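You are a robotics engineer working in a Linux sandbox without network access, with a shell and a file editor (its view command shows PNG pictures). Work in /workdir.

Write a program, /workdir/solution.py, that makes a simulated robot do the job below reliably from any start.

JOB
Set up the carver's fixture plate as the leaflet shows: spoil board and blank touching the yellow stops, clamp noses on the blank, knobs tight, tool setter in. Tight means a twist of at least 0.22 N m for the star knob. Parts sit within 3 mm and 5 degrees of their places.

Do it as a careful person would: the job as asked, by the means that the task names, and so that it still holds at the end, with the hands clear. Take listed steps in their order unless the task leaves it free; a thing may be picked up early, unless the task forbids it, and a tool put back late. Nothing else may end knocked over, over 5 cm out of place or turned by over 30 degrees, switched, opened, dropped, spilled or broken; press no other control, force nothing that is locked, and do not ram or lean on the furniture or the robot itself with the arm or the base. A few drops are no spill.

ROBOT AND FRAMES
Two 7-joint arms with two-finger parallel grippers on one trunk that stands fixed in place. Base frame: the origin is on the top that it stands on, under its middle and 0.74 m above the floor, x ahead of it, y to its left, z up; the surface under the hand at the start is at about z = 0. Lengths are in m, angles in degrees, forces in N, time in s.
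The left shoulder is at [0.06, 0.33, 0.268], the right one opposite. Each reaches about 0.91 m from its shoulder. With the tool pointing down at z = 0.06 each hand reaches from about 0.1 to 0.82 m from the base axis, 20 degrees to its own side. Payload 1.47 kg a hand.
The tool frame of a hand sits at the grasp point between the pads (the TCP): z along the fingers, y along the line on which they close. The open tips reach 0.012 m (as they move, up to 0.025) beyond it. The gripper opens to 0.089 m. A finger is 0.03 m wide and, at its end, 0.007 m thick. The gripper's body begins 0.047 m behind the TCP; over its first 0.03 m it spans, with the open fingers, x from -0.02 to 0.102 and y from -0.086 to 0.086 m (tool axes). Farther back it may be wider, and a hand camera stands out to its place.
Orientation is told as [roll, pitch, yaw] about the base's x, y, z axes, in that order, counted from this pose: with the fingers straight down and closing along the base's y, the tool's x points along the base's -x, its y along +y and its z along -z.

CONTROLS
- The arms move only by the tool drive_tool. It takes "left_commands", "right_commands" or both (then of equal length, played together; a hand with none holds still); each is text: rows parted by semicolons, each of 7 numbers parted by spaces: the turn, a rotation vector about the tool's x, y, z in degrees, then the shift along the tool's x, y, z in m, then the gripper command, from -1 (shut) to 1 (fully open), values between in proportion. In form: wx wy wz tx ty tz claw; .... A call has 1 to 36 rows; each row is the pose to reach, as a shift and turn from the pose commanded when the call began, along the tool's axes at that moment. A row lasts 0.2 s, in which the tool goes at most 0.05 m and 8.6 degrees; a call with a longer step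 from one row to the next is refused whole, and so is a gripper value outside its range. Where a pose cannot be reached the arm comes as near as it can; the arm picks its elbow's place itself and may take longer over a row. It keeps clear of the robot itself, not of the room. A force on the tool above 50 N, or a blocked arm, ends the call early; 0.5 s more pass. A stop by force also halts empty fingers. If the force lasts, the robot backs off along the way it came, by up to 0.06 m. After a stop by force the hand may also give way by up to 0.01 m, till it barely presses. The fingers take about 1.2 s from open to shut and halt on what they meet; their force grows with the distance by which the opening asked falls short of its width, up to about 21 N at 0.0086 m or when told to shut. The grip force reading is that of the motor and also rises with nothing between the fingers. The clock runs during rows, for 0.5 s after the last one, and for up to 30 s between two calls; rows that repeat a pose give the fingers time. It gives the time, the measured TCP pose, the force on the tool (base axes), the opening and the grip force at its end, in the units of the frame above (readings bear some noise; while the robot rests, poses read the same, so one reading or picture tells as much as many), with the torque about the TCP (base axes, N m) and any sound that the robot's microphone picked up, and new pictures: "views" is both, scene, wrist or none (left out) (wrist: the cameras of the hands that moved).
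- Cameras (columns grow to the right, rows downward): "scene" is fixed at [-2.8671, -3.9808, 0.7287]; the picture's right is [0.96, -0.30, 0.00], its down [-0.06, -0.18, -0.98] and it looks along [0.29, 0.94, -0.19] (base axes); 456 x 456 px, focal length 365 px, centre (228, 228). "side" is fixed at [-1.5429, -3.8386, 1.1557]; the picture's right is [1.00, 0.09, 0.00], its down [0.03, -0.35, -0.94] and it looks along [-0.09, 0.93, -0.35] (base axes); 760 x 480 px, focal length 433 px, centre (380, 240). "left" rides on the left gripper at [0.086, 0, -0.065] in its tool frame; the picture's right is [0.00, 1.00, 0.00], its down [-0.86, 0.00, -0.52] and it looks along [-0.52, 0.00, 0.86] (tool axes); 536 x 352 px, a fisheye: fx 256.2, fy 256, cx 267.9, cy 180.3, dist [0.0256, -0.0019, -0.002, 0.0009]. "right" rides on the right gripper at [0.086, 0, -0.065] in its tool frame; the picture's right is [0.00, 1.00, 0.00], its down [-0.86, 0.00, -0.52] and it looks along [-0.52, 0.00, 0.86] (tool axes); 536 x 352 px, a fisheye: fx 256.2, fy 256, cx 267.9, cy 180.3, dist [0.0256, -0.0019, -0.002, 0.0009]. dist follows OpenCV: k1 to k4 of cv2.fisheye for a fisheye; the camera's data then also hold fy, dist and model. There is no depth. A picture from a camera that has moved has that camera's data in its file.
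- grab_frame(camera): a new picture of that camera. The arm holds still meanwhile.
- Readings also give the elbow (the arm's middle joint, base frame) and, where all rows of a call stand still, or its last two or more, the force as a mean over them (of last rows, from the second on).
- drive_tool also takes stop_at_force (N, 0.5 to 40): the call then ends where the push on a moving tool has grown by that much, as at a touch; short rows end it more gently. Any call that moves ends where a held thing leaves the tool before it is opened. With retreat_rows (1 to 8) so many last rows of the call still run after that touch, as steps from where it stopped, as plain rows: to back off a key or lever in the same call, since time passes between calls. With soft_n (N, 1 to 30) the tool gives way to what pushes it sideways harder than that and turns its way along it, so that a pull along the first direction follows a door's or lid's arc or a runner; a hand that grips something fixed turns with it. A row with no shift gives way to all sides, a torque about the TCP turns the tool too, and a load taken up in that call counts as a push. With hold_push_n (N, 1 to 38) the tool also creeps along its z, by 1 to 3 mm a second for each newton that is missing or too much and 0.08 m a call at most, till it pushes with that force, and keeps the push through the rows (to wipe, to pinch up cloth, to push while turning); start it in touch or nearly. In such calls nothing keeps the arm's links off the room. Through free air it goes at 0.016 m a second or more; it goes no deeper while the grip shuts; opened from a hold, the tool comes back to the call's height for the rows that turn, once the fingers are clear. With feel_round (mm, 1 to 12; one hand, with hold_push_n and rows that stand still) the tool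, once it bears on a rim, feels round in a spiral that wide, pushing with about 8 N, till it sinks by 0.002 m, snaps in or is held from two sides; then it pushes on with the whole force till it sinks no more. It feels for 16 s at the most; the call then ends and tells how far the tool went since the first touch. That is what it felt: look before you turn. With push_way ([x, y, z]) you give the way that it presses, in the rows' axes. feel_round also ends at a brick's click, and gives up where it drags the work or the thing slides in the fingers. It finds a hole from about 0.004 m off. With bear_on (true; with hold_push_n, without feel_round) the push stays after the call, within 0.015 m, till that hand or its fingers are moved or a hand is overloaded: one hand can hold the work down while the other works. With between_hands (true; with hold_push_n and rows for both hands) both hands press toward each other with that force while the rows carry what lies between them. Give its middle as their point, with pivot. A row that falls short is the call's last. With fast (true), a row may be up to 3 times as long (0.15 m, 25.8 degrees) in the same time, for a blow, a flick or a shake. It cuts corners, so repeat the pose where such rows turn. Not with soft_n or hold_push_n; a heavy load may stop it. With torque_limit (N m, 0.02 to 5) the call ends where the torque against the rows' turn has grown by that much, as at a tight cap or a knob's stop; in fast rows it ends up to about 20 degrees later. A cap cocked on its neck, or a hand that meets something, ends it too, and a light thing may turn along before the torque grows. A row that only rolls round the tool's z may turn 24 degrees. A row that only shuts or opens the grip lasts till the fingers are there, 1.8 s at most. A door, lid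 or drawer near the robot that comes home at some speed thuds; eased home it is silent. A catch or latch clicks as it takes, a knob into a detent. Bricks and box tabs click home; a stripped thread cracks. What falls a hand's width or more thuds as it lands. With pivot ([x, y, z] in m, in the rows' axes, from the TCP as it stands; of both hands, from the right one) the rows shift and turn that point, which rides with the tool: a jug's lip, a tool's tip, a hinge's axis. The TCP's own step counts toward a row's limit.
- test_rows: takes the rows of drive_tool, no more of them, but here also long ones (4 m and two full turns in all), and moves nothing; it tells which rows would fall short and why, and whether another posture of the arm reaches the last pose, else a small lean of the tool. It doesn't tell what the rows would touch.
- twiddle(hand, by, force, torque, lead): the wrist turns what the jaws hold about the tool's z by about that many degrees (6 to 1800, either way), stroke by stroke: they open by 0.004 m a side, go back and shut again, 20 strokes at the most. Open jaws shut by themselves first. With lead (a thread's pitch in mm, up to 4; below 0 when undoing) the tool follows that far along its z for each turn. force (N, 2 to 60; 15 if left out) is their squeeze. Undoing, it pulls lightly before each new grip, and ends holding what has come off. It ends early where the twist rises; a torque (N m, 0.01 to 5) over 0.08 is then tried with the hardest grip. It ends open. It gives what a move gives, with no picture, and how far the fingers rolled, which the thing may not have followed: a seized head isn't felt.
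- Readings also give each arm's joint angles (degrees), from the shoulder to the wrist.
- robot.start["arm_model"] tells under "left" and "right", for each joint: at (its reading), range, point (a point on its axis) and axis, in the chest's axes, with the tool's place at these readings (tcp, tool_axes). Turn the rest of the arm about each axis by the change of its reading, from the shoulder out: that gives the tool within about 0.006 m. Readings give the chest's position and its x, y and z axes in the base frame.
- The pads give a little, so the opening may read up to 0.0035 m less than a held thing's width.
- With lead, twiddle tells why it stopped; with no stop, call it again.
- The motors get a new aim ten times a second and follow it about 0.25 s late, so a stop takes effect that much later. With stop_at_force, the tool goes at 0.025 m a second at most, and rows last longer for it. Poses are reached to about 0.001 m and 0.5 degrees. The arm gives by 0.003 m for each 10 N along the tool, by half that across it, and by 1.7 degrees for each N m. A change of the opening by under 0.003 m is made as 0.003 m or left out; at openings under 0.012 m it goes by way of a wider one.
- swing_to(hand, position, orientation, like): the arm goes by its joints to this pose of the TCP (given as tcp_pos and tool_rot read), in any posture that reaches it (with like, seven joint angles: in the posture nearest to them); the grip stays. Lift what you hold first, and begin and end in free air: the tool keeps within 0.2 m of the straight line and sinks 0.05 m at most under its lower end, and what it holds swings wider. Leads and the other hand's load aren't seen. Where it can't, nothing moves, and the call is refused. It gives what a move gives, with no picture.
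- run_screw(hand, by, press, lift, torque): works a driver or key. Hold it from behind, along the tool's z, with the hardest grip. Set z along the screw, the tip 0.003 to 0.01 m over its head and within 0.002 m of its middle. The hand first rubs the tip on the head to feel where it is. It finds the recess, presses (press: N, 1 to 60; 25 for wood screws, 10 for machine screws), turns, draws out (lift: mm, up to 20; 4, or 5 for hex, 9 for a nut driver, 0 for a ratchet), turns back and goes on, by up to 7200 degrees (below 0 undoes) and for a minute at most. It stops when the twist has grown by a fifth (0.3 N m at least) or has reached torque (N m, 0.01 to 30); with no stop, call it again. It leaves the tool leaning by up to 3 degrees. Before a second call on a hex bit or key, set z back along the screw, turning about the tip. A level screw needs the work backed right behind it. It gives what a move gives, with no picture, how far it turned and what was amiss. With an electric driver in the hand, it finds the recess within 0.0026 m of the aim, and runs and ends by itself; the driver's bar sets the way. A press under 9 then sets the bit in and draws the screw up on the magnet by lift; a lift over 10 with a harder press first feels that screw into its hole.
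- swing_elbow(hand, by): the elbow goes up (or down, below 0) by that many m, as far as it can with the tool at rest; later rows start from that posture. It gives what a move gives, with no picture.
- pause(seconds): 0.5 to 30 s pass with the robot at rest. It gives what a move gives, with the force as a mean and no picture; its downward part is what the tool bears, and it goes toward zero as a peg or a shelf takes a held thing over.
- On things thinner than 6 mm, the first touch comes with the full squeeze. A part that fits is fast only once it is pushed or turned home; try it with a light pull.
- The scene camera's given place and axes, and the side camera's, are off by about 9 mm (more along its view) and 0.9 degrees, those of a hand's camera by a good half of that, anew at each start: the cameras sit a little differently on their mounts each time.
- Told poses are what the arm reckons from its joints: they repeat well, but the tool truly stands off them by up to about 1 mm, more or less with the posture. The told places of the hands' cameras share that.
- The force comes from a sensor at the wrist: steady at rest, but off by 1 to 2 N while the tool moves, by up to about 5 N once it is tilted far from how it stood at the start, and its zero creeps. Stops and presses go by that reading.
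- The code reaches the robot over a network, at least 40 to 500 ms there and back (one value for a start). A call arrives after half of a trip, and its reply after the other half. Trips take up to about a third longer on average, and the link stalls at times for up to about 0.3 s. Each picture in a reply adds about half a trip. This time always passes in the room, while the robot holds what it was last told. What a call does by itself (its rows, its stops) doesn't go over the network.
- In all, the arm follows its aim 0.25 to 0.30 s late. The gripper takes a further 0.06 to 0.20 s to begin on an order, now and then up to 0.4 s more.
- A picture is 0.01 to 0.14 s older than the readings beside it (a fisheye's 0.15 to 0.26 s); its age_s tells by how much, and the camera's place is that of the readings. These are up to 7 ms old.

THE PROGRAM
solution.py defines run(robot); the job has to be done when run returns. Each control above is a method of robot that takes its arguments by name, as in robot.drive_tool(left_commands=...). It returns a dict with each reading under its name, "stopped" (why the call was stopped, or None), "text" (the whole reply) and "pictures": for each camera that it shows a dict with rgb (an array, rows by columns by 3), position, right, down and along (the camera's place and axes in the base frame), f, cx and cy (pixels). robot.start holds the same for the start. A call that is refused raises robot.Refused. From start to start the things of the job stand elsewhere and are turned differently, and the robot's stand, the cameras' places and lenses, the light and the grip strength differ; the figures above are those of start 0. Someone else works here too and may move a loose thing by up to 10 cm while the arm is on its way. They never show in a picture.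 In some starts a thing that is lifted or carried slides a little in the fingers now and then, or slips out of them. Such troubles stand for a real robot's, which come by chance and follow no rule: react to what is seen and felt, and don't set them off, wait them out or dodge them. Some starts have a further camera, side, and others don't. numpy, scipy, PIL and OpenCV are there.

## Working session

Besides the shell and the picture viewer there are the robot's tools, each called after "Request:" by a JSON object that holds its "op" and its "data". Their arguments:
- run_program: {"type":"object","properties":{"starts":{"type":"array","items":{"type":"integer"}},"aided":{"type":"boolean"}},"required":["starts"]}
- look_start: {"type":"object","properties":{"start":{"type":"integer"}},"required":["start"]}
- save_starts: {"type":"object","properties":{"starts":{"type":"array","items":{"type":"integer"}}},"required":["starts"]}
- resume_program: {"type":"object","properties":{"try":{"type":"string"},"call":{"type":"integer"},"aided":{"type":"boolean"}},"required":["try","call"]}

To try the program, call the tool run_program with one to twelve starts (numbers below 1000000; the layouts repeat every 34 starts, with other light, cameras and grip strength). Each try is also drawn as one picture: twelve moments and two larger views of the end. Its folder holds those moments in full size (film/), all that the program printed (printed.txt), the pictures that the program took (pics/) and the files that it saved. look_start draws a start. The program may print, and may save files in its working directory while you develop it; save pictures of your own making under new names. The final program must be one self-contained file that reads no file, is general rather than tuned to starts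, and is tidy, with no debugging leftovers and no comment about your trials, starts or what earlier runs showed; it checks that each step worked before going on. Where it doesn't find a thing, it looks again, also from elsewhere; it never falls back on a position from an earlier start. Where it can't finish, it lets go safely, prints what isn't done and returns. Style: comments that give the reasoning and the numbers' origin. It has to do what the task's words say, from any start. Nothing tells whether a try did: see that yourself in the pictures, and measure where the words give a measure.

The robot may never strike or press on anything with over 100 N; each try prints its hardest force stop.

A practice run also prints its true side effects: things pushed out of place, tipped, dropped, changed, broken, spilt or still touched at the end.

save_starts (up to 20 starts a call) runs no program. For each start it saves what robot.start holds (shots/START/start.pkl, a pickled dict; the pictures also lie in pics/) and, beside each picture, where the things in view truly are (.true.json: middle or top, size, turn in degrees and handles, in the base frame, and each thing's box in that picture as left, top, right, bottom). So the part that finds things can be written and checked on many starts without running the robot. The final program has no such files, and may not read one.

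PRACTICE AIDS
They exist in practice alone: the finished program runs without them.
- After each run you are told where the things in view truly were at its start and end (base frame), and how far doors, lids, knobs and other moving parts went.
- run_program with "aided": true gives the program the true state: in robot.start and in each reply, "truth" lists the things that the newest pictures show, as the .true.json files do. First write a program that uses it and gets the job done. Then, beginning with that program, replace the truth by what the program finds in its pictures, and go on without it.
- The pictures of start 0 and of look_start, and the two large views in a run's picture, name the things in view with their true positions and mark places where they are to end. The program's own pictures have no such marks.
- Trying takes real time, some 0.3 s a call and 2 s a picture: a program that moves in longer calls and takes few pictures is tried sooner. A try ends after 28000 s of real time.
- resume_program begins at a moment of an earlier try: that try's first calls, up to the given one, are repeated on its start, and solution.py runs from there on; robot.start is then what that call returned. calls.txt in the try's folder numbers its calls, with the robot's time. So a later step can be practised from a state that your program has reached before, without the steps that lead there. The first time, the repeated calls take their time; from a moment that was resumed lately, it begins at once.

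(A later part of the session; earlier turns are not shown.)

```bash
cd /workdir && ls -la . src v 2>/dev/null | head -100
```

```text
.:
total 128
drwxr-xr-x  8 agent agent 4096 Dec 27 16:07 .
drwxr-xr-x 22 root  root  4096 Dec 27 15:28 ..
-rw-r--r--  1 agent agent  500 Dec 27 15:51 ba.pkl
-rw-r--r--  1 agent agent  559 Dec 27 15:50 ba.py
-rw-r--r--  1 agent agent 2487 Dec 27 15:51 ba2.py
-rw-r--r--  1 agent agent 1705 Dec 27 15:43 base.py
-rw-r--r--  1 agent agent  896 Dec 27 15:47 cam.py
-rw-r--r--  1 agent agent 1442 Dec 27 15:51 col.py
-rw-r--r--  1 agent agent 5127 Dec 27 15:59 dims.py
-rw-r--r--  1 agent agent  643 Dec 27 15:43 e1.py
-rw-r--r--  1 agent agent 1185 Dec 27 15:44 e2.py
-rw-r--r--  1 agent agent 2439 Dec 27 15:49 e3.py
-rw-r--r--  1 agent agent 2625 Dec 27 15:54 e4.py
-rw-r--r--  1 agent agent 1477 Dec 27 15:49 kin.py
-rw-r--r--  1 agent agent 1341 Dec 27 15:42 lay.py
-rw-r--r--  1 agent agent 2158 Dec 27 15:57 m6.py
-rw-r--r--  1 agent agent  422 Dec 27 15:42 mont.py
-rw-r--r--  1 agent agent  490 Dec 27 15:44 mp.py
drwxr-xr-x  2 agent agent 4096 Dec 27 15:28 pics
drwxr-xr-x  6 agent agent 4096 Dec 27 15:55 runs
drwxr-xr-x 36 agent agent 4096 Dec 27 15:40 shots
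-rw-r--r--  1 agent agent 5807 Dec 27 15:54 solution.py
drwxr-xr-x  2 agent agent 4096 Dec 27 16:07 src
drwxr-xr-x  3 agent agent 4096 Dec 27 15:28 start0
-rw-r--r--  1 agent agent  749 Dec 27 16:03 t1.py
-rw-r--r--  1 agent agent 1127 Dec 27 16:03 t2.py
-rw-r--r--  1 agent agent 1047 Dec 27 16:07 t3.py
drwxr-xr-x  2 agent agent 4096 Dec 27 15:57 v
-rw-r--r--  1 agent agent  196 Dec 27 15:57 xl.pkl

src:
total 44
drwxr-xr-x 2 agent agent  4096 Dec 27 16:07 .
drwxr-xr-x 8 agent agent  4096 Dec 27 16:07 ..
-rw-r--r-- 1 agent agent 10005 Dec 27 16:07 a_parts.py
-rw-r--r-- 1 agent agent 23081 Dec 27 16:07 b_vision.py

v:
total 20264
drwxr-xr-x 2 agent agent    4096 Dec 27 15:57 .
drwxr-xr-x 8 agent agent    4096 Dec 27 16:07 ..
-rw-r--r-- 1 agent agent 1069769 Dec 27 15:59 a.png
-rw-r--r-- 1 agent agent 1040167 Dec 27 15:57 b.png
-rw-r--r-- 1 agent agent  102632 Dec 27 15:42 lay.png
-rw-r--r-- 1 agent agent 2117994 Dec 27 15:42 m0.png
-rw-r--r-- 1 agent agent 2188994 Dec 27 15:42 m12.png
-rw-r--r-- 1 agent agent 2124450 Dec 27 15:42 m16.png
-rw-r--r-- 1 agent agent 2244805 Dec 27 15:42 m20.png
-rw-r--r-- 1 agent agent 2068119 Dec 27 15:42 m24.png
-rw-r--r-- 1 agent agent 2221189 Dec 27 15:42 m28.png
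-rw-r--r-- 1 agent agent 1122156 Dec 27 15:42 m32.png
-rw-r--r-- 1 agent agent 2131049 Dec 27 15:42 m4.png
-rw-r--r-- 1 agent agent 2284986 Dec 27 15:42 m8.png
```

```bash
cd /workdir && cat src/a_parts.py
```

```text
"""Set up the carver's fixture plate in the leaflet's order.

Stops, spoil board, blank, heel posts, clamps, knobs and tool setter are found with the hand
cameras by fitting their outlines, carried by whichever arm has room, and seated by touch.
Lengths are in m and angles in degrees unless a name says otherwise; poses are 4 x 4 matrices.
"""
import itertools

import cv2
import numpy as np
from numpy.linalg import inv, norm
from scipy.optimize import least_squares
from scipy.spatial import ConvexHull
from scipy.spatial.transform import Rotation

# ------------------------------------------------------------------------------------ geometry

X, Y, Z = np.eye(3)


class Trouble(Exception):
    """A step did not work out; the message says why."""


def pose(rotation=np.eye(3), position=(0, 0, 0)):
    T = np.eye(4)
    T[:3, :3], T[:3, 3] = rotation, position
    return T


def shift(position):
    return pose(position=position)


def turn(axis, degrees):
    return pose(Rotation.from_rotvec(np.multiply(axis, degrees), degrees=True).as_matrix())


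def apply(T, points):
    return np.asarray(points) @ T[:3, :3].T + T[:3, 3]


def unit(v):
    return v / (norm(v, axis=-1, keepdims=True) + 1e-12)


def angle(u, v):
    return np.degrees(np.arccos(np.clip(unit(u) @ unit(v), -1, 1)))


def rotation_between(A, B):
    """Rotation vector (radians, base axes) that takes pose A's axes to pose B's."""
    return Rotation.from_matrix(B[:3, :3] @ A[:3, :3].T).as_rotvec()


def blend(A, B, share):
    R = Rotation.from_rotvec(share * rotation_between(A, B)).as_matrix() @ A[:3, :3]
    return pose(R, A[:3, 3] + share * (B[:3, 3] - A[:3, 3]))


def ramp(value, low, high):
    return np.clip((value - low) / (high - low), 0, 1)


def lathe(*profile):
    """Corners of a convex turned body, from (radius, height) pairs."""
    a = np.radians(np.arange(0, 360, 15))
    return np.vstack([np.c_[r * np.cos(a), r * np.sin(a), np.full(len(a), z)] for r, z in profile])


def box(low, high):
    return np.array(list(itertools.product(*zip(low, high))))


def slab(length, width, height):
    return box((-length / 2, -width / 2, 0), (length / 2, width / 2, height))


def skin(pieces, spacing=0.004):
    """Points that cover the surfaces of convex pieces, for clearance checks."""
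    points = []
    for piece in pieces:
        for a, b, c in piece[ConvexHull(piece).simplices]:
            n = int(max(norm(b - a), norm(c - a), norm(c - b)) / spacing) + 1
            i, j = np.triu_indices(n + 1)
            points.append(a + np.outer(i / n, b - a) + np.outer((j - i) / n, c - a))
    points = np.vstack(points)
    return points[np.unique(np.round(points / spacing * 1.3), axis=0, return_index=True)[1]]


# ------------------------------------------------------------------------------- the kit's parts
# All sizes are those of the kit, measured from close views with a calibrated hand camera.
# A part's frame has its origin in the middle of its underside and z up as it is fitted.

class Shape:
    """pieces: convex bodies in the part's colour; marks: (corners, facing) in another colour;
    rests: (turn, yaws, rarity) for each way it can lie on a level surface."""

    def __init__(self, name, pieces, rests, marks=(), count=1):
        self.name, self.pieces, self.rests, self.marks, self.count = name, pieces, rests, marks, count
        self.corners = np.vstack(list(pieces) + [corners for corners, _ in marks])
        self.height = self.corners[:, 2].max()
        self.middle = Z * self.height / 2
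        self.radius = norm(self.corners - self.middle, axis=1).max()
        self.skin = skin(pieces)

    def resting(self, turned, xy, level):
        """The pose with the given turn, its middle over xy and its lowest point on level."""
        low = apply(turned, self.corners)[:, 2].min()
        return shift([*(np.asarray(xy[:2]) - apply(turned, self.middle)[:2]), level - low]) @ turned


UPRIGHT, UPSIDE_DOWN, ON_SIDE, ON_END = np.eye(4), turn(X, 180), turn(X, 90), turn(Y, 90)
SPIGOT = 0.013
ROUND_RESTS = [(UPRIGHT, [0], 0), (ON_END, range(0, 360, 20), 0.02), (UPSIDE_DOWN, [0], 0.05)]


def pin_shape(name, radius, height):
    pieces = [lathe((0.0033, 0), (0.0045, 0.002), (0.0045, SPIGOT)), lathe((radius, SPIGOT), (radius, height))]
    return Shape(name, pieces, ROUND_RESTS, count=3)


def board_shape(name, thickness):
    rests = [(UPRIGHT, range(0, 180, 10), 0), (ON_SIDE, range(0, 180, 10), 0.1)]
    return Shape(name, [slab(0.18, 0.056, thickness)], rests)


STOP = pin_shape("yellow stop", 0.008, 0.036)
POST = pin_shape("red heel post", 0.011, 0.041)
SPOIL = board_shape("spoil board", 0.010)
BLANK = board_shape("blank", 0.018)
BLOCK = Shape("post block", [slab(0.17, 0.096, 0.02)], [(UPRIGHT, range(0, 180, 10), 0)])

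# The clamp's x points to its bevelled nose; the hole lies off the middle, toward the nose.
CLAMP_HOLE = np.array([0.009, 0, 0])
CLAMP = Shape(
    "strap clamp",
    [np.array([(x, y, z) for y in (-0.012, 0.012)
               for x, z in ((0.041, 0), (0.041, 0.003), (0.028, 0.01), (-0.041, 0.01), (-0.041, 0))])],
    [(UPRIGHT, range(0, 360, 12), 0), (UPSIDE_DOWN, range(0, 360, 12), 0.05),
     (ON_SIDE, range(0, 360, 12), 0.08), (inv(ON_SIDE), range(0, 360, 12), 0.08)],
    [(lathe((0.0045, 0.01)) + CLAMP_HOLE, Z), (lathe((0.0045, 0)) + CLAMP_HOLE, -Z)], count=3)

# Six lobes round a core, on a brass hub; the first lobe lies on x.
KNOB = Shape(
    "star knob",
    [lathe((0.0145, 0.011), (0.0145, 0.023))]
    + [apply(turn(Z, a), lathe((0.005, 0.011), (0.005, 0.023))[::2] + 0.0125 * X) for a in range(0, 360, 60)],
    [(UPRIGHT, range(0, 60, 15), 0), (UPSIDE_DOWN, range(0, 60, 15), 0.05), (ON_SIDE, range(0, 360, 30), 0.08)],
    [(lathe((0.008, 0), (0.008, 0.011)), -Z)], count=3)

SETTER = Shape("tool setter", [lathe((0.016, 0), (0.016, 0.027))],
               [(UPRIGHT, [0], 0), (ON_END, range(0, 360, 20), 0.05), (UPSIDE_DOWN, [0], 0.08)],
               [(lathe((0.0095, 0.027), (0.0095, 0.031)), Z)])

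SHAPES = (STOP, POST, SPOIL, BLANK, BLOCK, CLAMP, KNOB, SETTER)
PINS, BOARDS = (STOP, POST), (SPOIL, BLANK)

# The plate's frame has its origin on the top face, under the blank's middle, with x toward the
# leaflet and y toward the end stop, as the leaflet's view from above has it.
PLATE_TOP = 0.018
PLATE_BODY = box((-0.11, -0.145, -PLATE_TOP), (0.11, 0.145, 0))
STOP_HOLES = [(0, 0.0982), (0.0362, 0.05), (0.0362, -0.05)]
POST_HOLES = [(0.088, 0), (-0.088, 0.048), (-0.088, -0.048)]
POCKET = (0.07, -0.108)
STUDS = [(0.05, 0), (-0.05, 0.048), (-0.05, -0.048)]
STUD_HEIGHT = 0.045
STUD_BODIES = [lathe((0.004, 0), (0.004, STUD_HEIGHT)) + (*xy, 0) for xy in STUDS]
PLAIN_HOLES = [(0.088, 0.1), (0.088, 0.05), (0.088, -0.05), (-0.04, 0.125), (-0.04, -0.125),
               (-0.088, 0.1), (-0.088, 0), (-0.088, -0.1)]
# Circles to sight on: (middle, outer radius, the part whose colour it has or None for a dark hole).
RINGS = ([(xy, 0.012, STOP) for xy in STOP_HOLES] + [(xy, 0.012, POST) for xy in POST_HOLES]
         + [(POCKET, 0.0233, SETTER)])
CIRCLES = RINGS + [(xy, 0.0049, None) for xy in PLAIN_HOLES]
PLATE_SKIN = skin([PLATE_BODY], 0.006)
STUD_SKIN = skin(STUD_BODIES, 0.003)

# The leaflet leans back on a stand; its frame has its origin in the middle of its foot.
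LEAFLET_BODY = np.array([(x, y, z) for y in (-0.21, 0.21) for x, z in ((0, 0), (0.193, 0.265), (0.193, 0))])
LEAFLET_FACES = np.unique(ConvexHull(LEAFLET_BODY).equations.round(6), axis=0)


class Part:
    """One thing on the bench. seated: it has been put in its place on the plate."""

    def __init__(self, shape, T, seated=False):
        self.shape, self.T, self.seated = shape, T, seated
        self.misfit = 0.0
        self.range = 0.0

    @property
    def middle(self):
        return apply(self.T, self.shape.middle)

    @property
    def lean(self):
        return angle(self.T[:3, 2], Z)

    @property
    def skin(self):
        return apply(self.T, self.shape.skin)


# ------------------------------------------------------------------------------------- the hand

FULL_OPENING = 0.089
PAD_HALF_WIDTH = 0.016
# The tool's axes at zero roll, pitch and yaw, and the camera's nominal mount, both as specified.
TOOL_DOWN = pose(np.diag([-1.0, 1, -1]))
CAMERA_MOUNT = pose(np.array([Y, unit(np.array([-0.856, 0, -0.517])), unit(np.array([-0.517, 0, 0.856]))]).T,
                    (0.086, 0, -0.065))


def tip_reach(opening):
    """How far the tips stand beyond the TCP: they swing on links of 55 mm (from touching a top)."""
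    return np.sqrt(0.055 ** 2 - ((opening - 0.017) / 2) ** 2) - 0.0296


def hand_boxes(opening):
    """The gripper as (low, high) boxes in its tool frame, sized from the other hand's pictures."""
    w, tip = opening / 2, tip_reach(opening)
    finger = [((-PAD_HALF_WIDTH, w, tip - 0.04), (PAD_HALF_WIDTH, w + 0.007, tip)),
              ((-0.009, w, tip - 0.042), (0.009, w + 0.0135, tip - 0.007)),
              ((-0.015, w - 0.004, tip - 0.058), (0.015, w + 0.025, tip - 0.04)),
              ((-0.015, 0.02, tip - 0.1), (0.015, min(w + 0.05, 0.087), tip - 0.058))]
    mirrored = [((a[0], -b[1], a[2]), (b[0], -a[1], b[2])) for a, b in finger]
    body = [((-0.024, -0.054, -0.08), (0.034, 0.054, -0.047)),
            ((-0.036, -0.054, -0.17), (0.038, 0.054, -0.08)),
            ((-0.057, -0.02, -0.125), (-0.03, 0.02, -0.078)),
            ((0.035, -0.01, -0.127), (0.08, 0.01, -0.088)),
            ((0.074, -0.016, -0.1), (0.11, 0.016, -0.062))]
    return np.array(finger + mirrored + body)


def hand_corners(opening):
    return np.vstack([box(low, high) for low, high in hand_boxes(opening)])


def box_distance(boxes, points):
    """Distance of each point from the nearest box, below zero inside."""
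    d = np.maximum(boxes[:, None, 0] - points, points - boxes[:, None, 1])
    return (norm(np.maximum(d, 0), axis=2) + np.minimum(d.max(2), 0)).min(0)


def tool_pose(position, yaw, pitch=0):
    return shift(position) @ turn(Z, yaw) @ turn(Y, pitch) @ TOOL_DOWN
```

```bash
cd /workdir && cat src/b_vision.py
```

```text
# --------------------------------------------------------------------------------------- seeing

def sample(image, uv):
    uv = uv.astype(np.float32)
    flat = uv.reshape(len(uv), -1, 2)
    out = cv2.remap(image, flat[..., 0], flat[..., 1], cv2.INTER_LINEAR, borderMode=cv2.BORDER_REPLICATE)
    return out.reshape(uv.shape[:-1] + image.shape[2:])


def chroma(rgb):
    """Log ratios red/green and green/blue, which shade leaves alone, and log brightness."""
    log = np.log(cv2.GaussianBlur(rgb.astype(np.float32), (0, 0), 0.8) + 3)
    return log[..., 0] - log[..., 1], log[..., 1] - log[..., 2], log[..., 1]


def bench_tint(rgb):
    """The bench's colour ratios in a wide view, which cancel the camera's colour cast.

    Nearly all of such a view is grey or the yellower bench, so the two are split on green/blue.
    """
    a, b, light = chroma(rgb)
    pale = (abs(a - 0.1) < 0.3) & (abs(b - 0.12) < 0.33) & (light > np.log(60))
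    a, b = a[pale], b[pale]
    split = np.percentile(b, [5, 95]).mean()
    for _ in range(6):
        split = (np.median(b[b > split]) + np.median(b[b <= split])) / 2
    return np.median(a[b > split]), np.median(b[b > split])


class View:
    """A hand camera's picture, with the pose of the tool that it rode on."""

    def __init__(self, picture, tool, mount, tint, opening):
        self.rgb = np.asarray(picture["rgb"])
        self.focal = np.array([picture["f"], picture.get("fy", picture["f"])])
        self.centre = np.array([picture["cx"], picture["cy"]])
        self.dist = np.asarray(picture["dist"])
        self.tool, self.opening = tool, opening
        self.set_mount(mount)
        a, b, self.light = chroma(self.rgb)
        self.a, self.b = a - tint[0], b - tint[1]
        # Blur mixes light linearly, so edges are located in gamma-free values.
        self.linear = cv2.GaussianBlur((self.rgb.astype(np.float32) / 255) ** 2.2, (0, 0), 0.5)
        # The lens draws a circle of about 280 px; outside it the picture is black.
        v, u = np.indices(self.a.shape)
        self.framed = np.hypot(u - self.centre[0], v - self.centre[1]) < 1.03 * self.focal[0]
        self.framed[:2] = self.framed[-2:] = self.framed[:, :2] = self.framed[:, -2:] = False
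        self.clear = self.framed.copy()
        self.on_bench = self.framed.copy()
        self.painted = {}
        self.masks = {}

    def set_mount(self, mount):
        self.T = self.tool @ mount
        self.eye = self.T[:3, 3]

    def local(self, points):
        return (np.asarray(points) - self.eye) @ self.T[:3, :3]

    def lens(self, local):
        r = np.hypot(local[..., 0], local[..., 1]) + 1e-12
        theta = np.minimum(np.arctan2(r, local[..., 2]), 1.6)
        bent = theta * np.polyval([*self.dist[::-1], 1], theta ** 2)
        return self.centre + self.focal * local[..., :2] * (bent / r)[..., None]

    def project(self, points):
        return self.lens(self.local(points))

    def ground(self, uv, level):
        """Where the rays through pixels meet a level plane; rays that miss it end far away."""
        d = (np.asarray(uv) - self.centre) / self.focal
        bent = theta = norm(d, axis=-1, keepdims=True) + 1e-12
        for _ in range(4):
            theta = bent / np.polyval([*self.dist[::-1], 1], theta ** 2)
        ray = np.concatenate([d / bent * np.sin(theta), np.cos(theta)], -1) @ self.T[:3, :3].T
        return self.eye + ray * (level - self.eye[2]) / np.minimum(ray[..., 2:], -1e-3)

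    def at(self, mask, uv):
        """A mask's values at pixels, False outside the picture."""
        u, v = np.round(uv[..., 0]).astype(int), np.round(uv[..., 1]).astype(int)
        inside = (u >= 0) & (u < mask.shape[1]) & (v >= 0) & (v < mask.shape[0])
        return inside & mask[v * inside, u * inside]

    def cover(self, bodies, grow=0):
        """The pixels that convex bodies (corners in the base frame) cover."""
        mask = np.zeros(self.a.shape, np.uint8)
        for corners in bodies:
            local = self.local(corners)
            if local[:, 2].max() < 0.005:
                continue
            local[:, 2] = np.maximum(local[:, 2], 0.005)
            rim = local[cv2.convexHull((local[:, :2] / local[:, 2:]).astype(np.float32), returnPoints=False)[:, 0]]
            # Straight edges bend in a fisheye, so each is drawn in pieces.
            t = np.linspace(0, 1, 2 + 60 // len(rim), endpoint=False)[:, None]
            rim = (rim[:, None] * (1 - t) + np.roll(rim, -1, 0)[:, None] * t).reshape(-1, 3)
            cv2.fillPoly(mask, [np.round(self.lens(rim) * 8).astype(np.int32)], 1, shift=3)
        if grow:
            mask = cv2.dilate(mask, cv2.getStructuringElement(cv2.MORPH_ELLIPSE, (2 * grow + 1,) * 2))
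        return mask > 0

    def mask(self, shape):
        """How much each pixel looks like the shape's colour, from 0 to 1.

        The limits lie between the parts' typical ratios against the bench: yellow (0.2, 1.4),
        red (1.3, -0.1), blue (-0.6, -0.8), green (-0.85, 0.35), any grey (-0.1, -0.25), and lean
        toward grey because glare pales the colours.
        """
        if shape not in self.masks:
            a, b = self.a, self.b
            if shape is STOP:
                m = ramp(b - 0.6 * np.maximum(a, 0), 0.3, 0.55) * ramp(a, -0.35, -0.2) * ramp(a, 0.7, 0.5)
            elif shape is POST:
                m = ramp(a - 0.8 * b, 0.35, 0.6) * ramp(a, 0.22, 0.38)
            elif shape is CLAMP:
                m = ramp(-a - b, 0.55, 0.8) * ramp(-b, 0.33, 0.45)
            elif shape is SETTER:
                m = ramp(b - a, 0.08, 0.28) * ramp(-a, 0.1, 0.24)
            elif shape is KNOB:
                m = self.knob_mask()
            else:
                m = self.wood_mask(shape)
            self.masks[shape] = m.astype(np.float32)
        return self.masks[shape]

    def knob_mask(self):
        """A knob is colourless and darker than what lies round it; in glare only a little darker."""
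        small = cv2.resize(self.light, None, fx=0.25, fy=0.25, interpolation=cv2.INTER_AREA)
        around = cv2.morphologyEx(small, cv2.MORPH_CLOSE, np.ones((25, 25), np.uint8))
        darker = cv2.resize(around, self.light.shape[::-1]) - self.light
        grey = ramp(np.hypot(self.a + 0.09, self.b + 0.25), 0.26, 0.16)
        on_bench = ramp(darker, 0.12, 0.3) * ramp(-self.b, 0.09, 0.17) * self.on_bench
        return grey * np.maximum(ramp(darker, 0.55, 0.85), on_bench)

    def wood_mask(self, shape):
        """The three woods are all redder than the bench and differ in how yellow they are."""
        a, b = cv2.GaussianBlur(self.a, (0, 0), 0.8), cv2.GaussianBlur(self.b, (0, 0), 0.8)
        wood = ramp(a - 0.25 * b, 0.05, 0.11) * ramp(a, 0.6, 0.45) * ramp(b, 0.6, 0.45)
        low, high = {BLANK: (-0.3, 0.04), SPOIL: (0.02, 0.175), BLOCK: (0.155, 0.7)}[shape]
        return wood * ramp(b, low - 0.03, low + 0.03) * ramp(b, high + 0.03, high - 0.03)

    def edges(self, shape, uv, normal, search):
        """How far along each outward normal the shape's colour ends (px), and where it does."""
        steps = np.arange(-search - 3, search + 3.1, 0.5)
        along = uv[:, None] + normal[:, None] * steps[:, None]
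        profile = sample(self.mask(shape) if shape else -self.light / 0.6, along)
        total = np.cumsum(profile, 1)
        k = np.arange(6, len(steps) - 6)
        drop = (total[:, k - 1] - total[:, k - 5] - total[:, k + 4] + total[:, k]) / 4
        best = (drop - 0.15 * abs(steps[k]) / search).argmax(1)
        offset, found = steps[k][best], drop[np.arange(len(uv)), best] > 0.5
        # The true edge lies where the colour is half way from the inside's to the outside's.
        for _ in range(2):
            across = offset[:, None] + np.linspace(-2.5, 2.5, 11)
            colours = sample(self.linear, uv[:, None] + normal[:, None] * across[..., None])
            span = colours[:, :1] - colours[:, -1:]
            share = ((colours - colours[:, -1:]) * span).sum(2) / ((span ** 2).sum(2) + 1e-9)
            share = np.clip(share, 0, 1)
            offset = offset + np.clip(0.5 * (share.sum(1) - 0.5) - 2.5, -1, 1)
        return offset, found

    def outline(self, shape, T):
        """Points (part frame) on the visible outline, their pixels and their outward normals."""
        local = [self.local(apply(T, piece)) for piece in shape.pieces]
        flat = [self.focal * p[:, :2] / np.maximum(p[:, 2:], 0.01) for p in local]
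        hulls = [cv2.convexHull(p.astype(np.float32), returnPoints=False)[:, 0] for p in flat]
        rims = [p[hull] for p, hull in zip(flat, hulls)]
        sides = [np.roll(rim, -1, 0) - rim for rim in rims]
        points, ahead = [], []
        for n, (piece, hull) in enumerate(zip(shape.pieces, hulls)):
            ends = np.r_[0, np.cumsum(norm(sides[n], axis=1))]
            spots = np.arange(0.5, ends[-1], max(1.5, ends[-1] / 250))
            i = np.searchsorted(ends, spots) - 1
            t = ((spots - ends[i]) / (ends[i + 1] - ends[i]))[:, None]
            spot, free = rims[n][i] + t * sides[n][i], np.ones(len(i), bool)
            for m in set(range(len(rims))) - {n}:
                outward = unit(sides[m])[:, ::-1] * (1, -1)
                free &= ((spot[:, None] - rims[m]) * outward).sum(2).max(1) > 0.7
            start, end = piece[hull[i]], piece[np.roll(hull, -1)[i]]
            points.append((start + t * (end - start))[free])
            ahead.append((start + t * (end - start) + 0.0005 * unit(end - start))[free])
        points = np.vstack(points)
        uv = self.project(apply(T, points))
        normal = unit(self.project(apply(T, np.vstack(ahead))) - uv)[:, ::-1] * (1, -1)
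        seen = self.at(self.usable(shape), uv)
        return points[seen], uv[seen], normal[seen], seen.mean() if len(seen) else 0

    def usable(self, shape):
        """Pixels that are neither hidden nor painted in the shape's colour."""
        return self.clear & ~self.painted[shape] if shape in self.painted else self.clear

    def silhouette(self, shape, T):
        """The shape's own colour as a small 0/1 picture, and that picture's top left pixel."""
        rims = [self.project(apply(T, piece)) for piece in shape.pieces]
        if shape.radius > 0.08:
            rims = [self.project(apply(T, shape.skin[::7]))]
        origin = np.floor(np.vstack(rims).min(0)).astype(int)
        size = np.ceil(np.vstack(rims).max(0)).astype(int) - origin + 1
        image = np.zeros(size[::-1], np.float32)
        sight = unit(self.eye - apply(T, shape.middle))
        marks = [self.project(apply(T, c)) for c, facing in shape.marks if sight @ T[:3, :3] @ facing > 0.15]
        for value, group in ((1, rims), (0, marks)):
            for rim in group:
                cv2.fillConvexPoly(image, cv2.convexHull(np.round((rim - origin) * 8).astype(np.int32)), value, shift=3)
        return image, origin

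    def agreement(self, shape, T):
        """Shares of the silhouette that are in plain sight, and of those that have the colour."""
        image, origin = self.silhouette(shape, T)
        uv = np.argwhere(image > 0)[:, ::-1] + origin
        uv = uv[self.at(self.usable(shape), uv)]
        return len(uv) / max(image.sum(), 1), self.mask(shape)[uv[:, 1], uv[:, 0]].mean() if len(uv) else 0.0


# How far a pose may stray from its first guess: shifts along, then turns (radians) about x, y, z.
RESTING = np.array([0.05, 0.05, 0.0003, 0.004, 0.004, 0.5])
ANYHOW = np.array([0.05, 0.05, 0.006, 0.3, 0.3, 0.5])


def fit(shape, guess, views, leeway=RESTING, axes=np.eye(3), searches=(8, 5, 3, 3)):
    """Move a pose until the shape's outline lies on the edges in the views.

    Returns the pose and its misfit: 0 if every outline point has an edge on it, 1 if none has
    one within 1.5 px. Each view gets a free outline width, as blur fattens or thins a shape.
    """
    T, state = guess, np.zeros(6 + len(views))
    pivot = apply(guess, shape.middle)
    prior = np.r_[leeway, [0.3] * len(views)] ** -2.0
    for search in (*searches, None):
        rows, gaps, total = [], [], 0
        for n, view in enumerate(views):
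            points, uv, normal, _ = view.outline(shape, T)
            if len(points) < 8:
                continue
            offset, found = view.edges(shape, uv, normal, search or 3)
            total += len(points)
            world, uv, normal = apply(T, points[found]), uv[found], normal[found]
            moves = [*axes.T, *(np.cross(axis, world - apply(T, shape.middle)) for axis in axes.T)]
            slopes = [((view.project(world + 1e-5 * move) - uv) * normal).sum(1) / 1e-5 for move in moves]
            rows.append(np.c_[np.transpose(slopes), np.tile(np.eye(len(views))[n], (len(uv), 1))])
            gaps.append(offset[found] - state[6 + n])
        if not rows:
            return T, 1.0
        rows, gaps = np.vstack(rows), np.concatenate(gaps)
        if search is None:
            return T, 1 - np.maximum(1 - (gaps / 1.5) ** 2, 0).sum() / total
        step = np.zeros(len(state))
        for scale in (search, search / 2, search / 4, search / 5):
            # Neighbouring edge points err together, so each counts as if it were good to 1 px only.
            weight = 1 / (1 + ((gaps - rows @ step) / scale) ** 2) ** 2
            step = np.linalg.solve(rows.T * weight @ rows + np.diag(prior), rows.T @ (weight * gaps) - prior * state)
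        state += step
        T = (shift(pivot + axes @ state[:3]) @ pose(Rotation.from_rotvec(axes @ state[3:6]).as_matrix())
             @ shift(-pivot) @ guess)


def blobs(mask, least):
    """(pixels, middle) of each patch of a mask that is at least so large, the largest first."""
    count, labels, stats, middles = cv2.connectedComponentsWithStats(mask.astype(np.uint8))
    order = 1 + np.argsort(-stats[1:, cv2.CC_STAT_AREA])
    return [(labels == k, middles[k]) for k in order if stats[k, cv2.CC_STAT_AREA] >= least]


def explain(view, shape, patch, level):
    """The resting pose on a level that best accounts for a patch of colour, as a Part."""
    pixels = np.argwhere(patch)[:, ::-1]
    low, high = pixels.min(0), pixels.max(0)
    rim = int(1.3 * shape.radius * view.focal[0] / norm(view.ground(pixels.mean(0), level) - view.eye)) + 4
    # A covered pixel counts +1 if it belongs to the patch, -1 if it has another colour, 0 if hidden.
    evidence = np.where(patch, 1, np.minimum(2 * view.mask(shape) - 1, 0)) * view.usable(shape)
    evidence = np.pad(evidence.astype(np.float32), rim)[low[1]:high[1] + 2 * rim + 1, low[0]:high[0] + 2 * rim + 1]
    guesses = []
    for turned, yaws, rarity in shape.rests:
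        for yaw in yaws:
            rest = turn(Z, yaw) @ turned
            height = apply(shape.resting(rest, (0, 0), level), shape.middle)[2]
            spot = view.ground(pixels.mean(0), height)
            image, origin = view.silhouette(shape, shape.resting(rest, spot, level))
            if (np.array(image.shape) > evidence.shape).any():
                continue
            _, score, _, corner = cv2.minMaxLoc(cv2.matchTemplate(evidence, image, cv2.TM_CCORR))
            spot = view.ground(pixels.mean(0) + low - rim + corner - origin, height)
            guesses.append((score * (1 - rarity), rarity, shape.resting(rest, spot, level)))
    guesses.sort(key=lambda guess: -guess[0])
    tried, best = [], None
    for score, rarity, T in guesses:
        if len(tried) == 4 or score < 0.8 * guesses[0][0] or score <= 0:
            break
        if any(norm(rotation_between(T, other)) < 0.5 for other in tried):
            continue
        tried.append(T)
        T, misfit = fit(shape, T, [view])
        if shape is CLAMP:
            misfit += hole_doubt(view, T)
        if best is None or misfit + rarity < best[0]:
            best = (misfit + rarity, misfit, T)
    if best is None:
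        return None
    part = Part(shape, best[2])
    part.misfit, part.range = best[1], norm(part.middle - view.eye)
    return part


def hole_doubt(view, T):
    """A clamp's outline is nearly the same both ways round; the dark hole tells its nose end."""
    if abs(T[2, 2]) < 0.7:
        return 0.0
    face = lathe((0.002, 0.01 * (T[2, 2] > 0)))
    hole, other = (view.project(apply(T, face + sign * CLAMP_HOLE)) for sign in (1, -1))
    blue = view.light + np.log(view.mask(CLAMP) + 0.3)
    return 0.3 * ramp(sample(blue, hole).mean() - sample(blue, other).mean(), -0.1, 0.2)


def sight_circle(view, plate, xy, radius, shape):
    """The pixel of the middle of a ring or hole on the plate, or None if its rim isn't all seen."""
    spokes = lathe((1, 0))
    centre = np.array([*xy, 0.0])
    for search in (5, 2):
        rim = centre + radius * spokes
        uv = view.project(apply(plate, rim))
        outward = view.project(apply(plate, rim + 0.001 * spokes)) - uv
        if not view.at(view.clear, uv).all():
            return None
        offset, found = view.edges(shape, uv, unit(outward), search)
        grown = 0.001 * offset / norm(outward, axis=1)
        for limit in (0.003, 0.001, 0.0005):
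            if found.sum() < 19:
                return None
            terms = np.c_[spokes[:, :2], np.ones(len(spokes))]
            change = np.linalg.lstsq(terms[found], grown[found], rcond=None)[0]
            found &= abs(grown - terms @ change) < limit
        centre[:2] += change[:2]
    return view.project(apply(plate, centre)) if found.sum() >= 19 and abs(change[2]) < 0.0012 else None


def find_plate(views):
    """A rough pose of the plate from its pattern of coloured rings, or None."""
    marks = [(shape, view.ground(middle, PLATE_TOP)[:2]) for view in views for shape in (STOP, POST, SETTER)
             for _, middle in blobs((view.mask(shape) > 0.5) & view.clear, 20)]
    if not marks:
        return None
    spots = np.array([spot for _, spot in marks])
    rings = np.array([xy for xy, _, _ in RINGS])
    alike = np.array([[shape is colour for shape, _ in marks] for _, _, colour in RINGS])
    best = (4.0, None)
    for (i, m), (j, n) in itertools.combinations(np.argwhere(alike), 2):
        drawn, seen = rings[j] - rings[i], spots[n] - spots[m]
        if i == j or abs(norm(drawn) - norm(seen)) > 0.012:
            continue
        T = turn(Z, np.degrees(np.arctan2(seen[1], seen[0]) - np.arctan2(drawn[1], drawn[0])))
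        T[:3, 3] = [*((spots[m] + spots[n] - T[:2, :2] @ (rings[i] + rings[j])) / 2), PLATE_TOP]
        gaps = norm((rings @ T[:2, :2].T + T[:2, 3])[:, None] - spots, axis=2) + ~alike
        score = np.maximum(1 - (gaps.min(1) / 0.015) ** 2, 0).sum()
        if score > best[0]:
            best = (score, T)
    return best[1]


def calibrate(views, plate):
    """The camera's true mount and the plate's pose, from views with the wrist turned in between.

    A mount error turns with the wrist while the plate stays put, which tells the two apart; the
    rings' known spacing gives the camera's height. Returns the mount, the plate and the rms (px).
    """
    def unpack(v):
        return (CAMERA_MOUNT @ pose(Rotation.from_rotvec(v[3:6]).as_matrix(), v[:3]),
                shift([v[6], v[7], 0]) @ plate @ turn(Z, np.degrees(v[8])))

    def gaps(v):
        mount, found = unpack(v)
        for view in views:
            view.set_mount(mount)
        errors = [view.project(apply(found, [*xy, 0])) - uv for view, xy, uv in sightings]
        return np.r_[np.ravel(errors), v[:3] / 0.01, v[3:6] / 0.02]

    sightings, v = [], np.zeros(9)
    for view in views:
        rough = find_plate([view])
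        if rough is not None:
            sightings += [(view, xy, uv) for xy, radius, shape in RINGS
                          if (uv := sight_circle(view, rough, xy, radius, shape)) is not None]
    for _ in range(3):
        if len(sightings) < 12:
            return None, None, np.inf
        result = least_squares(gaps, v, x_scale=0.001, loss="soft_l1", f_scale=0.4)
        v, errors = result.x, gaps(result.x)[:-6]
        sightings = [(view, xy, uv) for view in views for xy, radius, shape in CIRCLES
                     if (uv := sight_circle(view, unpack(v)[1], xy, radius, shape)) is not None]
    return *unpack(v), np.sqrt(np.mean(errors ** 2))


def plate_seen_from(view, plate, near):
    """The plate as this one view has it, best near a point: cancels the arm's posture error."""
    rows, gaps = [], []
    for xy, radius, shape in CIRCLES:
        uv = sight_circle(view, plate, xy, radius, shape)
        if uv is not None:
            spot = apply(plate, [*xy, 0])
            error = 0.2 + 4 * norm((spot - near)[:2])
            rows.append((view.project(spot + 1e-4 * np.eye(3)) - view.project(spot)).T / 1e-4 / error)
            gaps.append((uv - view.project(spot)) / error)
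    if len(rows) < 2:
        return plate
    rows, gaps = np.vstack(rows), np.concatenate(gaps)
    # The arm is told to within about 1 mm, and most of that is already in its own calibration.
    move = least_squares(lambda d: np.r_[rows @ d - gaps, d / (0.001, 0.001, 0.0005)], np.zeros(3),
                         x_scale=0.001, loss="soft_l1").x
    return shift(move) @ plate


def bench_share(views, points):
    """For points on the bench's level: how often they have its colour, and how often they are seen."""
    hits, seen = 0, 0
    for view in views:
        uv = view.project(points)
        visible = view.at(view.clear, uv)
        hits = hits + (visible & view.at((abs(view.a) < 0.11) & (abs(view.b) < 0.125), uv))
        seen = seen + visible
    return hits, seen


def bench_edge(views, start, direction, across):
    """How far from start the bench's colour reaches along a direction, over a strip across it."""
    steps = np.arange(0, 0.9, 0.005)
    points = start + steps[:, None, None] * direction + across[:, None] * np.cross(Z, direction)
    hits, seen = bench_share(views, points)
    on_bench = np.flatnonzero(hits.sum(1) > 0.3 * seen.sum(1) + 3)
    if not len(on_bench) or seen[on_bench[-1] + 1:on_bench[-1] + 8].sum() < 20:
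        return None
    return steps[on_bench[-1]]


def find_leaflet(views, plate):
    """The leaflet's pose: bench colour lies just outside its foot and lower sides, none inside."""
    foot, side = np.linspace(-0.205, 0.205, 30), np.linspace(0.005, 0.1, 10)
    slope = unit(LEAFLET_BODY[1] - LEAFLET_BODY[0])

    def border(inset):
        return np.vstack([np.outer(foot, Y) + inset * (slope if inset > 0 else X)]
                         + [np.outer(side, slope) + sign * (0.21 - inset) * Y for sign in (1, -1)])

    best = plate @ shift([0.19, 0, -PLATE_TOP])
    for inset, reach, swing, count in ((0.02, 0.14, 6, 15), (0.008, 0.024, 3, 9), (0.003, 0.006, 1, 7)):
        steps = np.linspace(-reach, reach, count)
        poses = [best @ shift([x, y, 0]) @ turn(Z, a) for x in steps for y in steps for a in np.linspace(-swing, swing, 5)]
        inside, outside = (np.array([apply(T, points) for T in poses]) for points in (border(inset), border(-inset)))
        scores = bench_share(views, outside)[0].sum(1) - 2 * bench_share(views, inside)[0].sum(1)
        best = poses[scores.argmax()]
    return best
```

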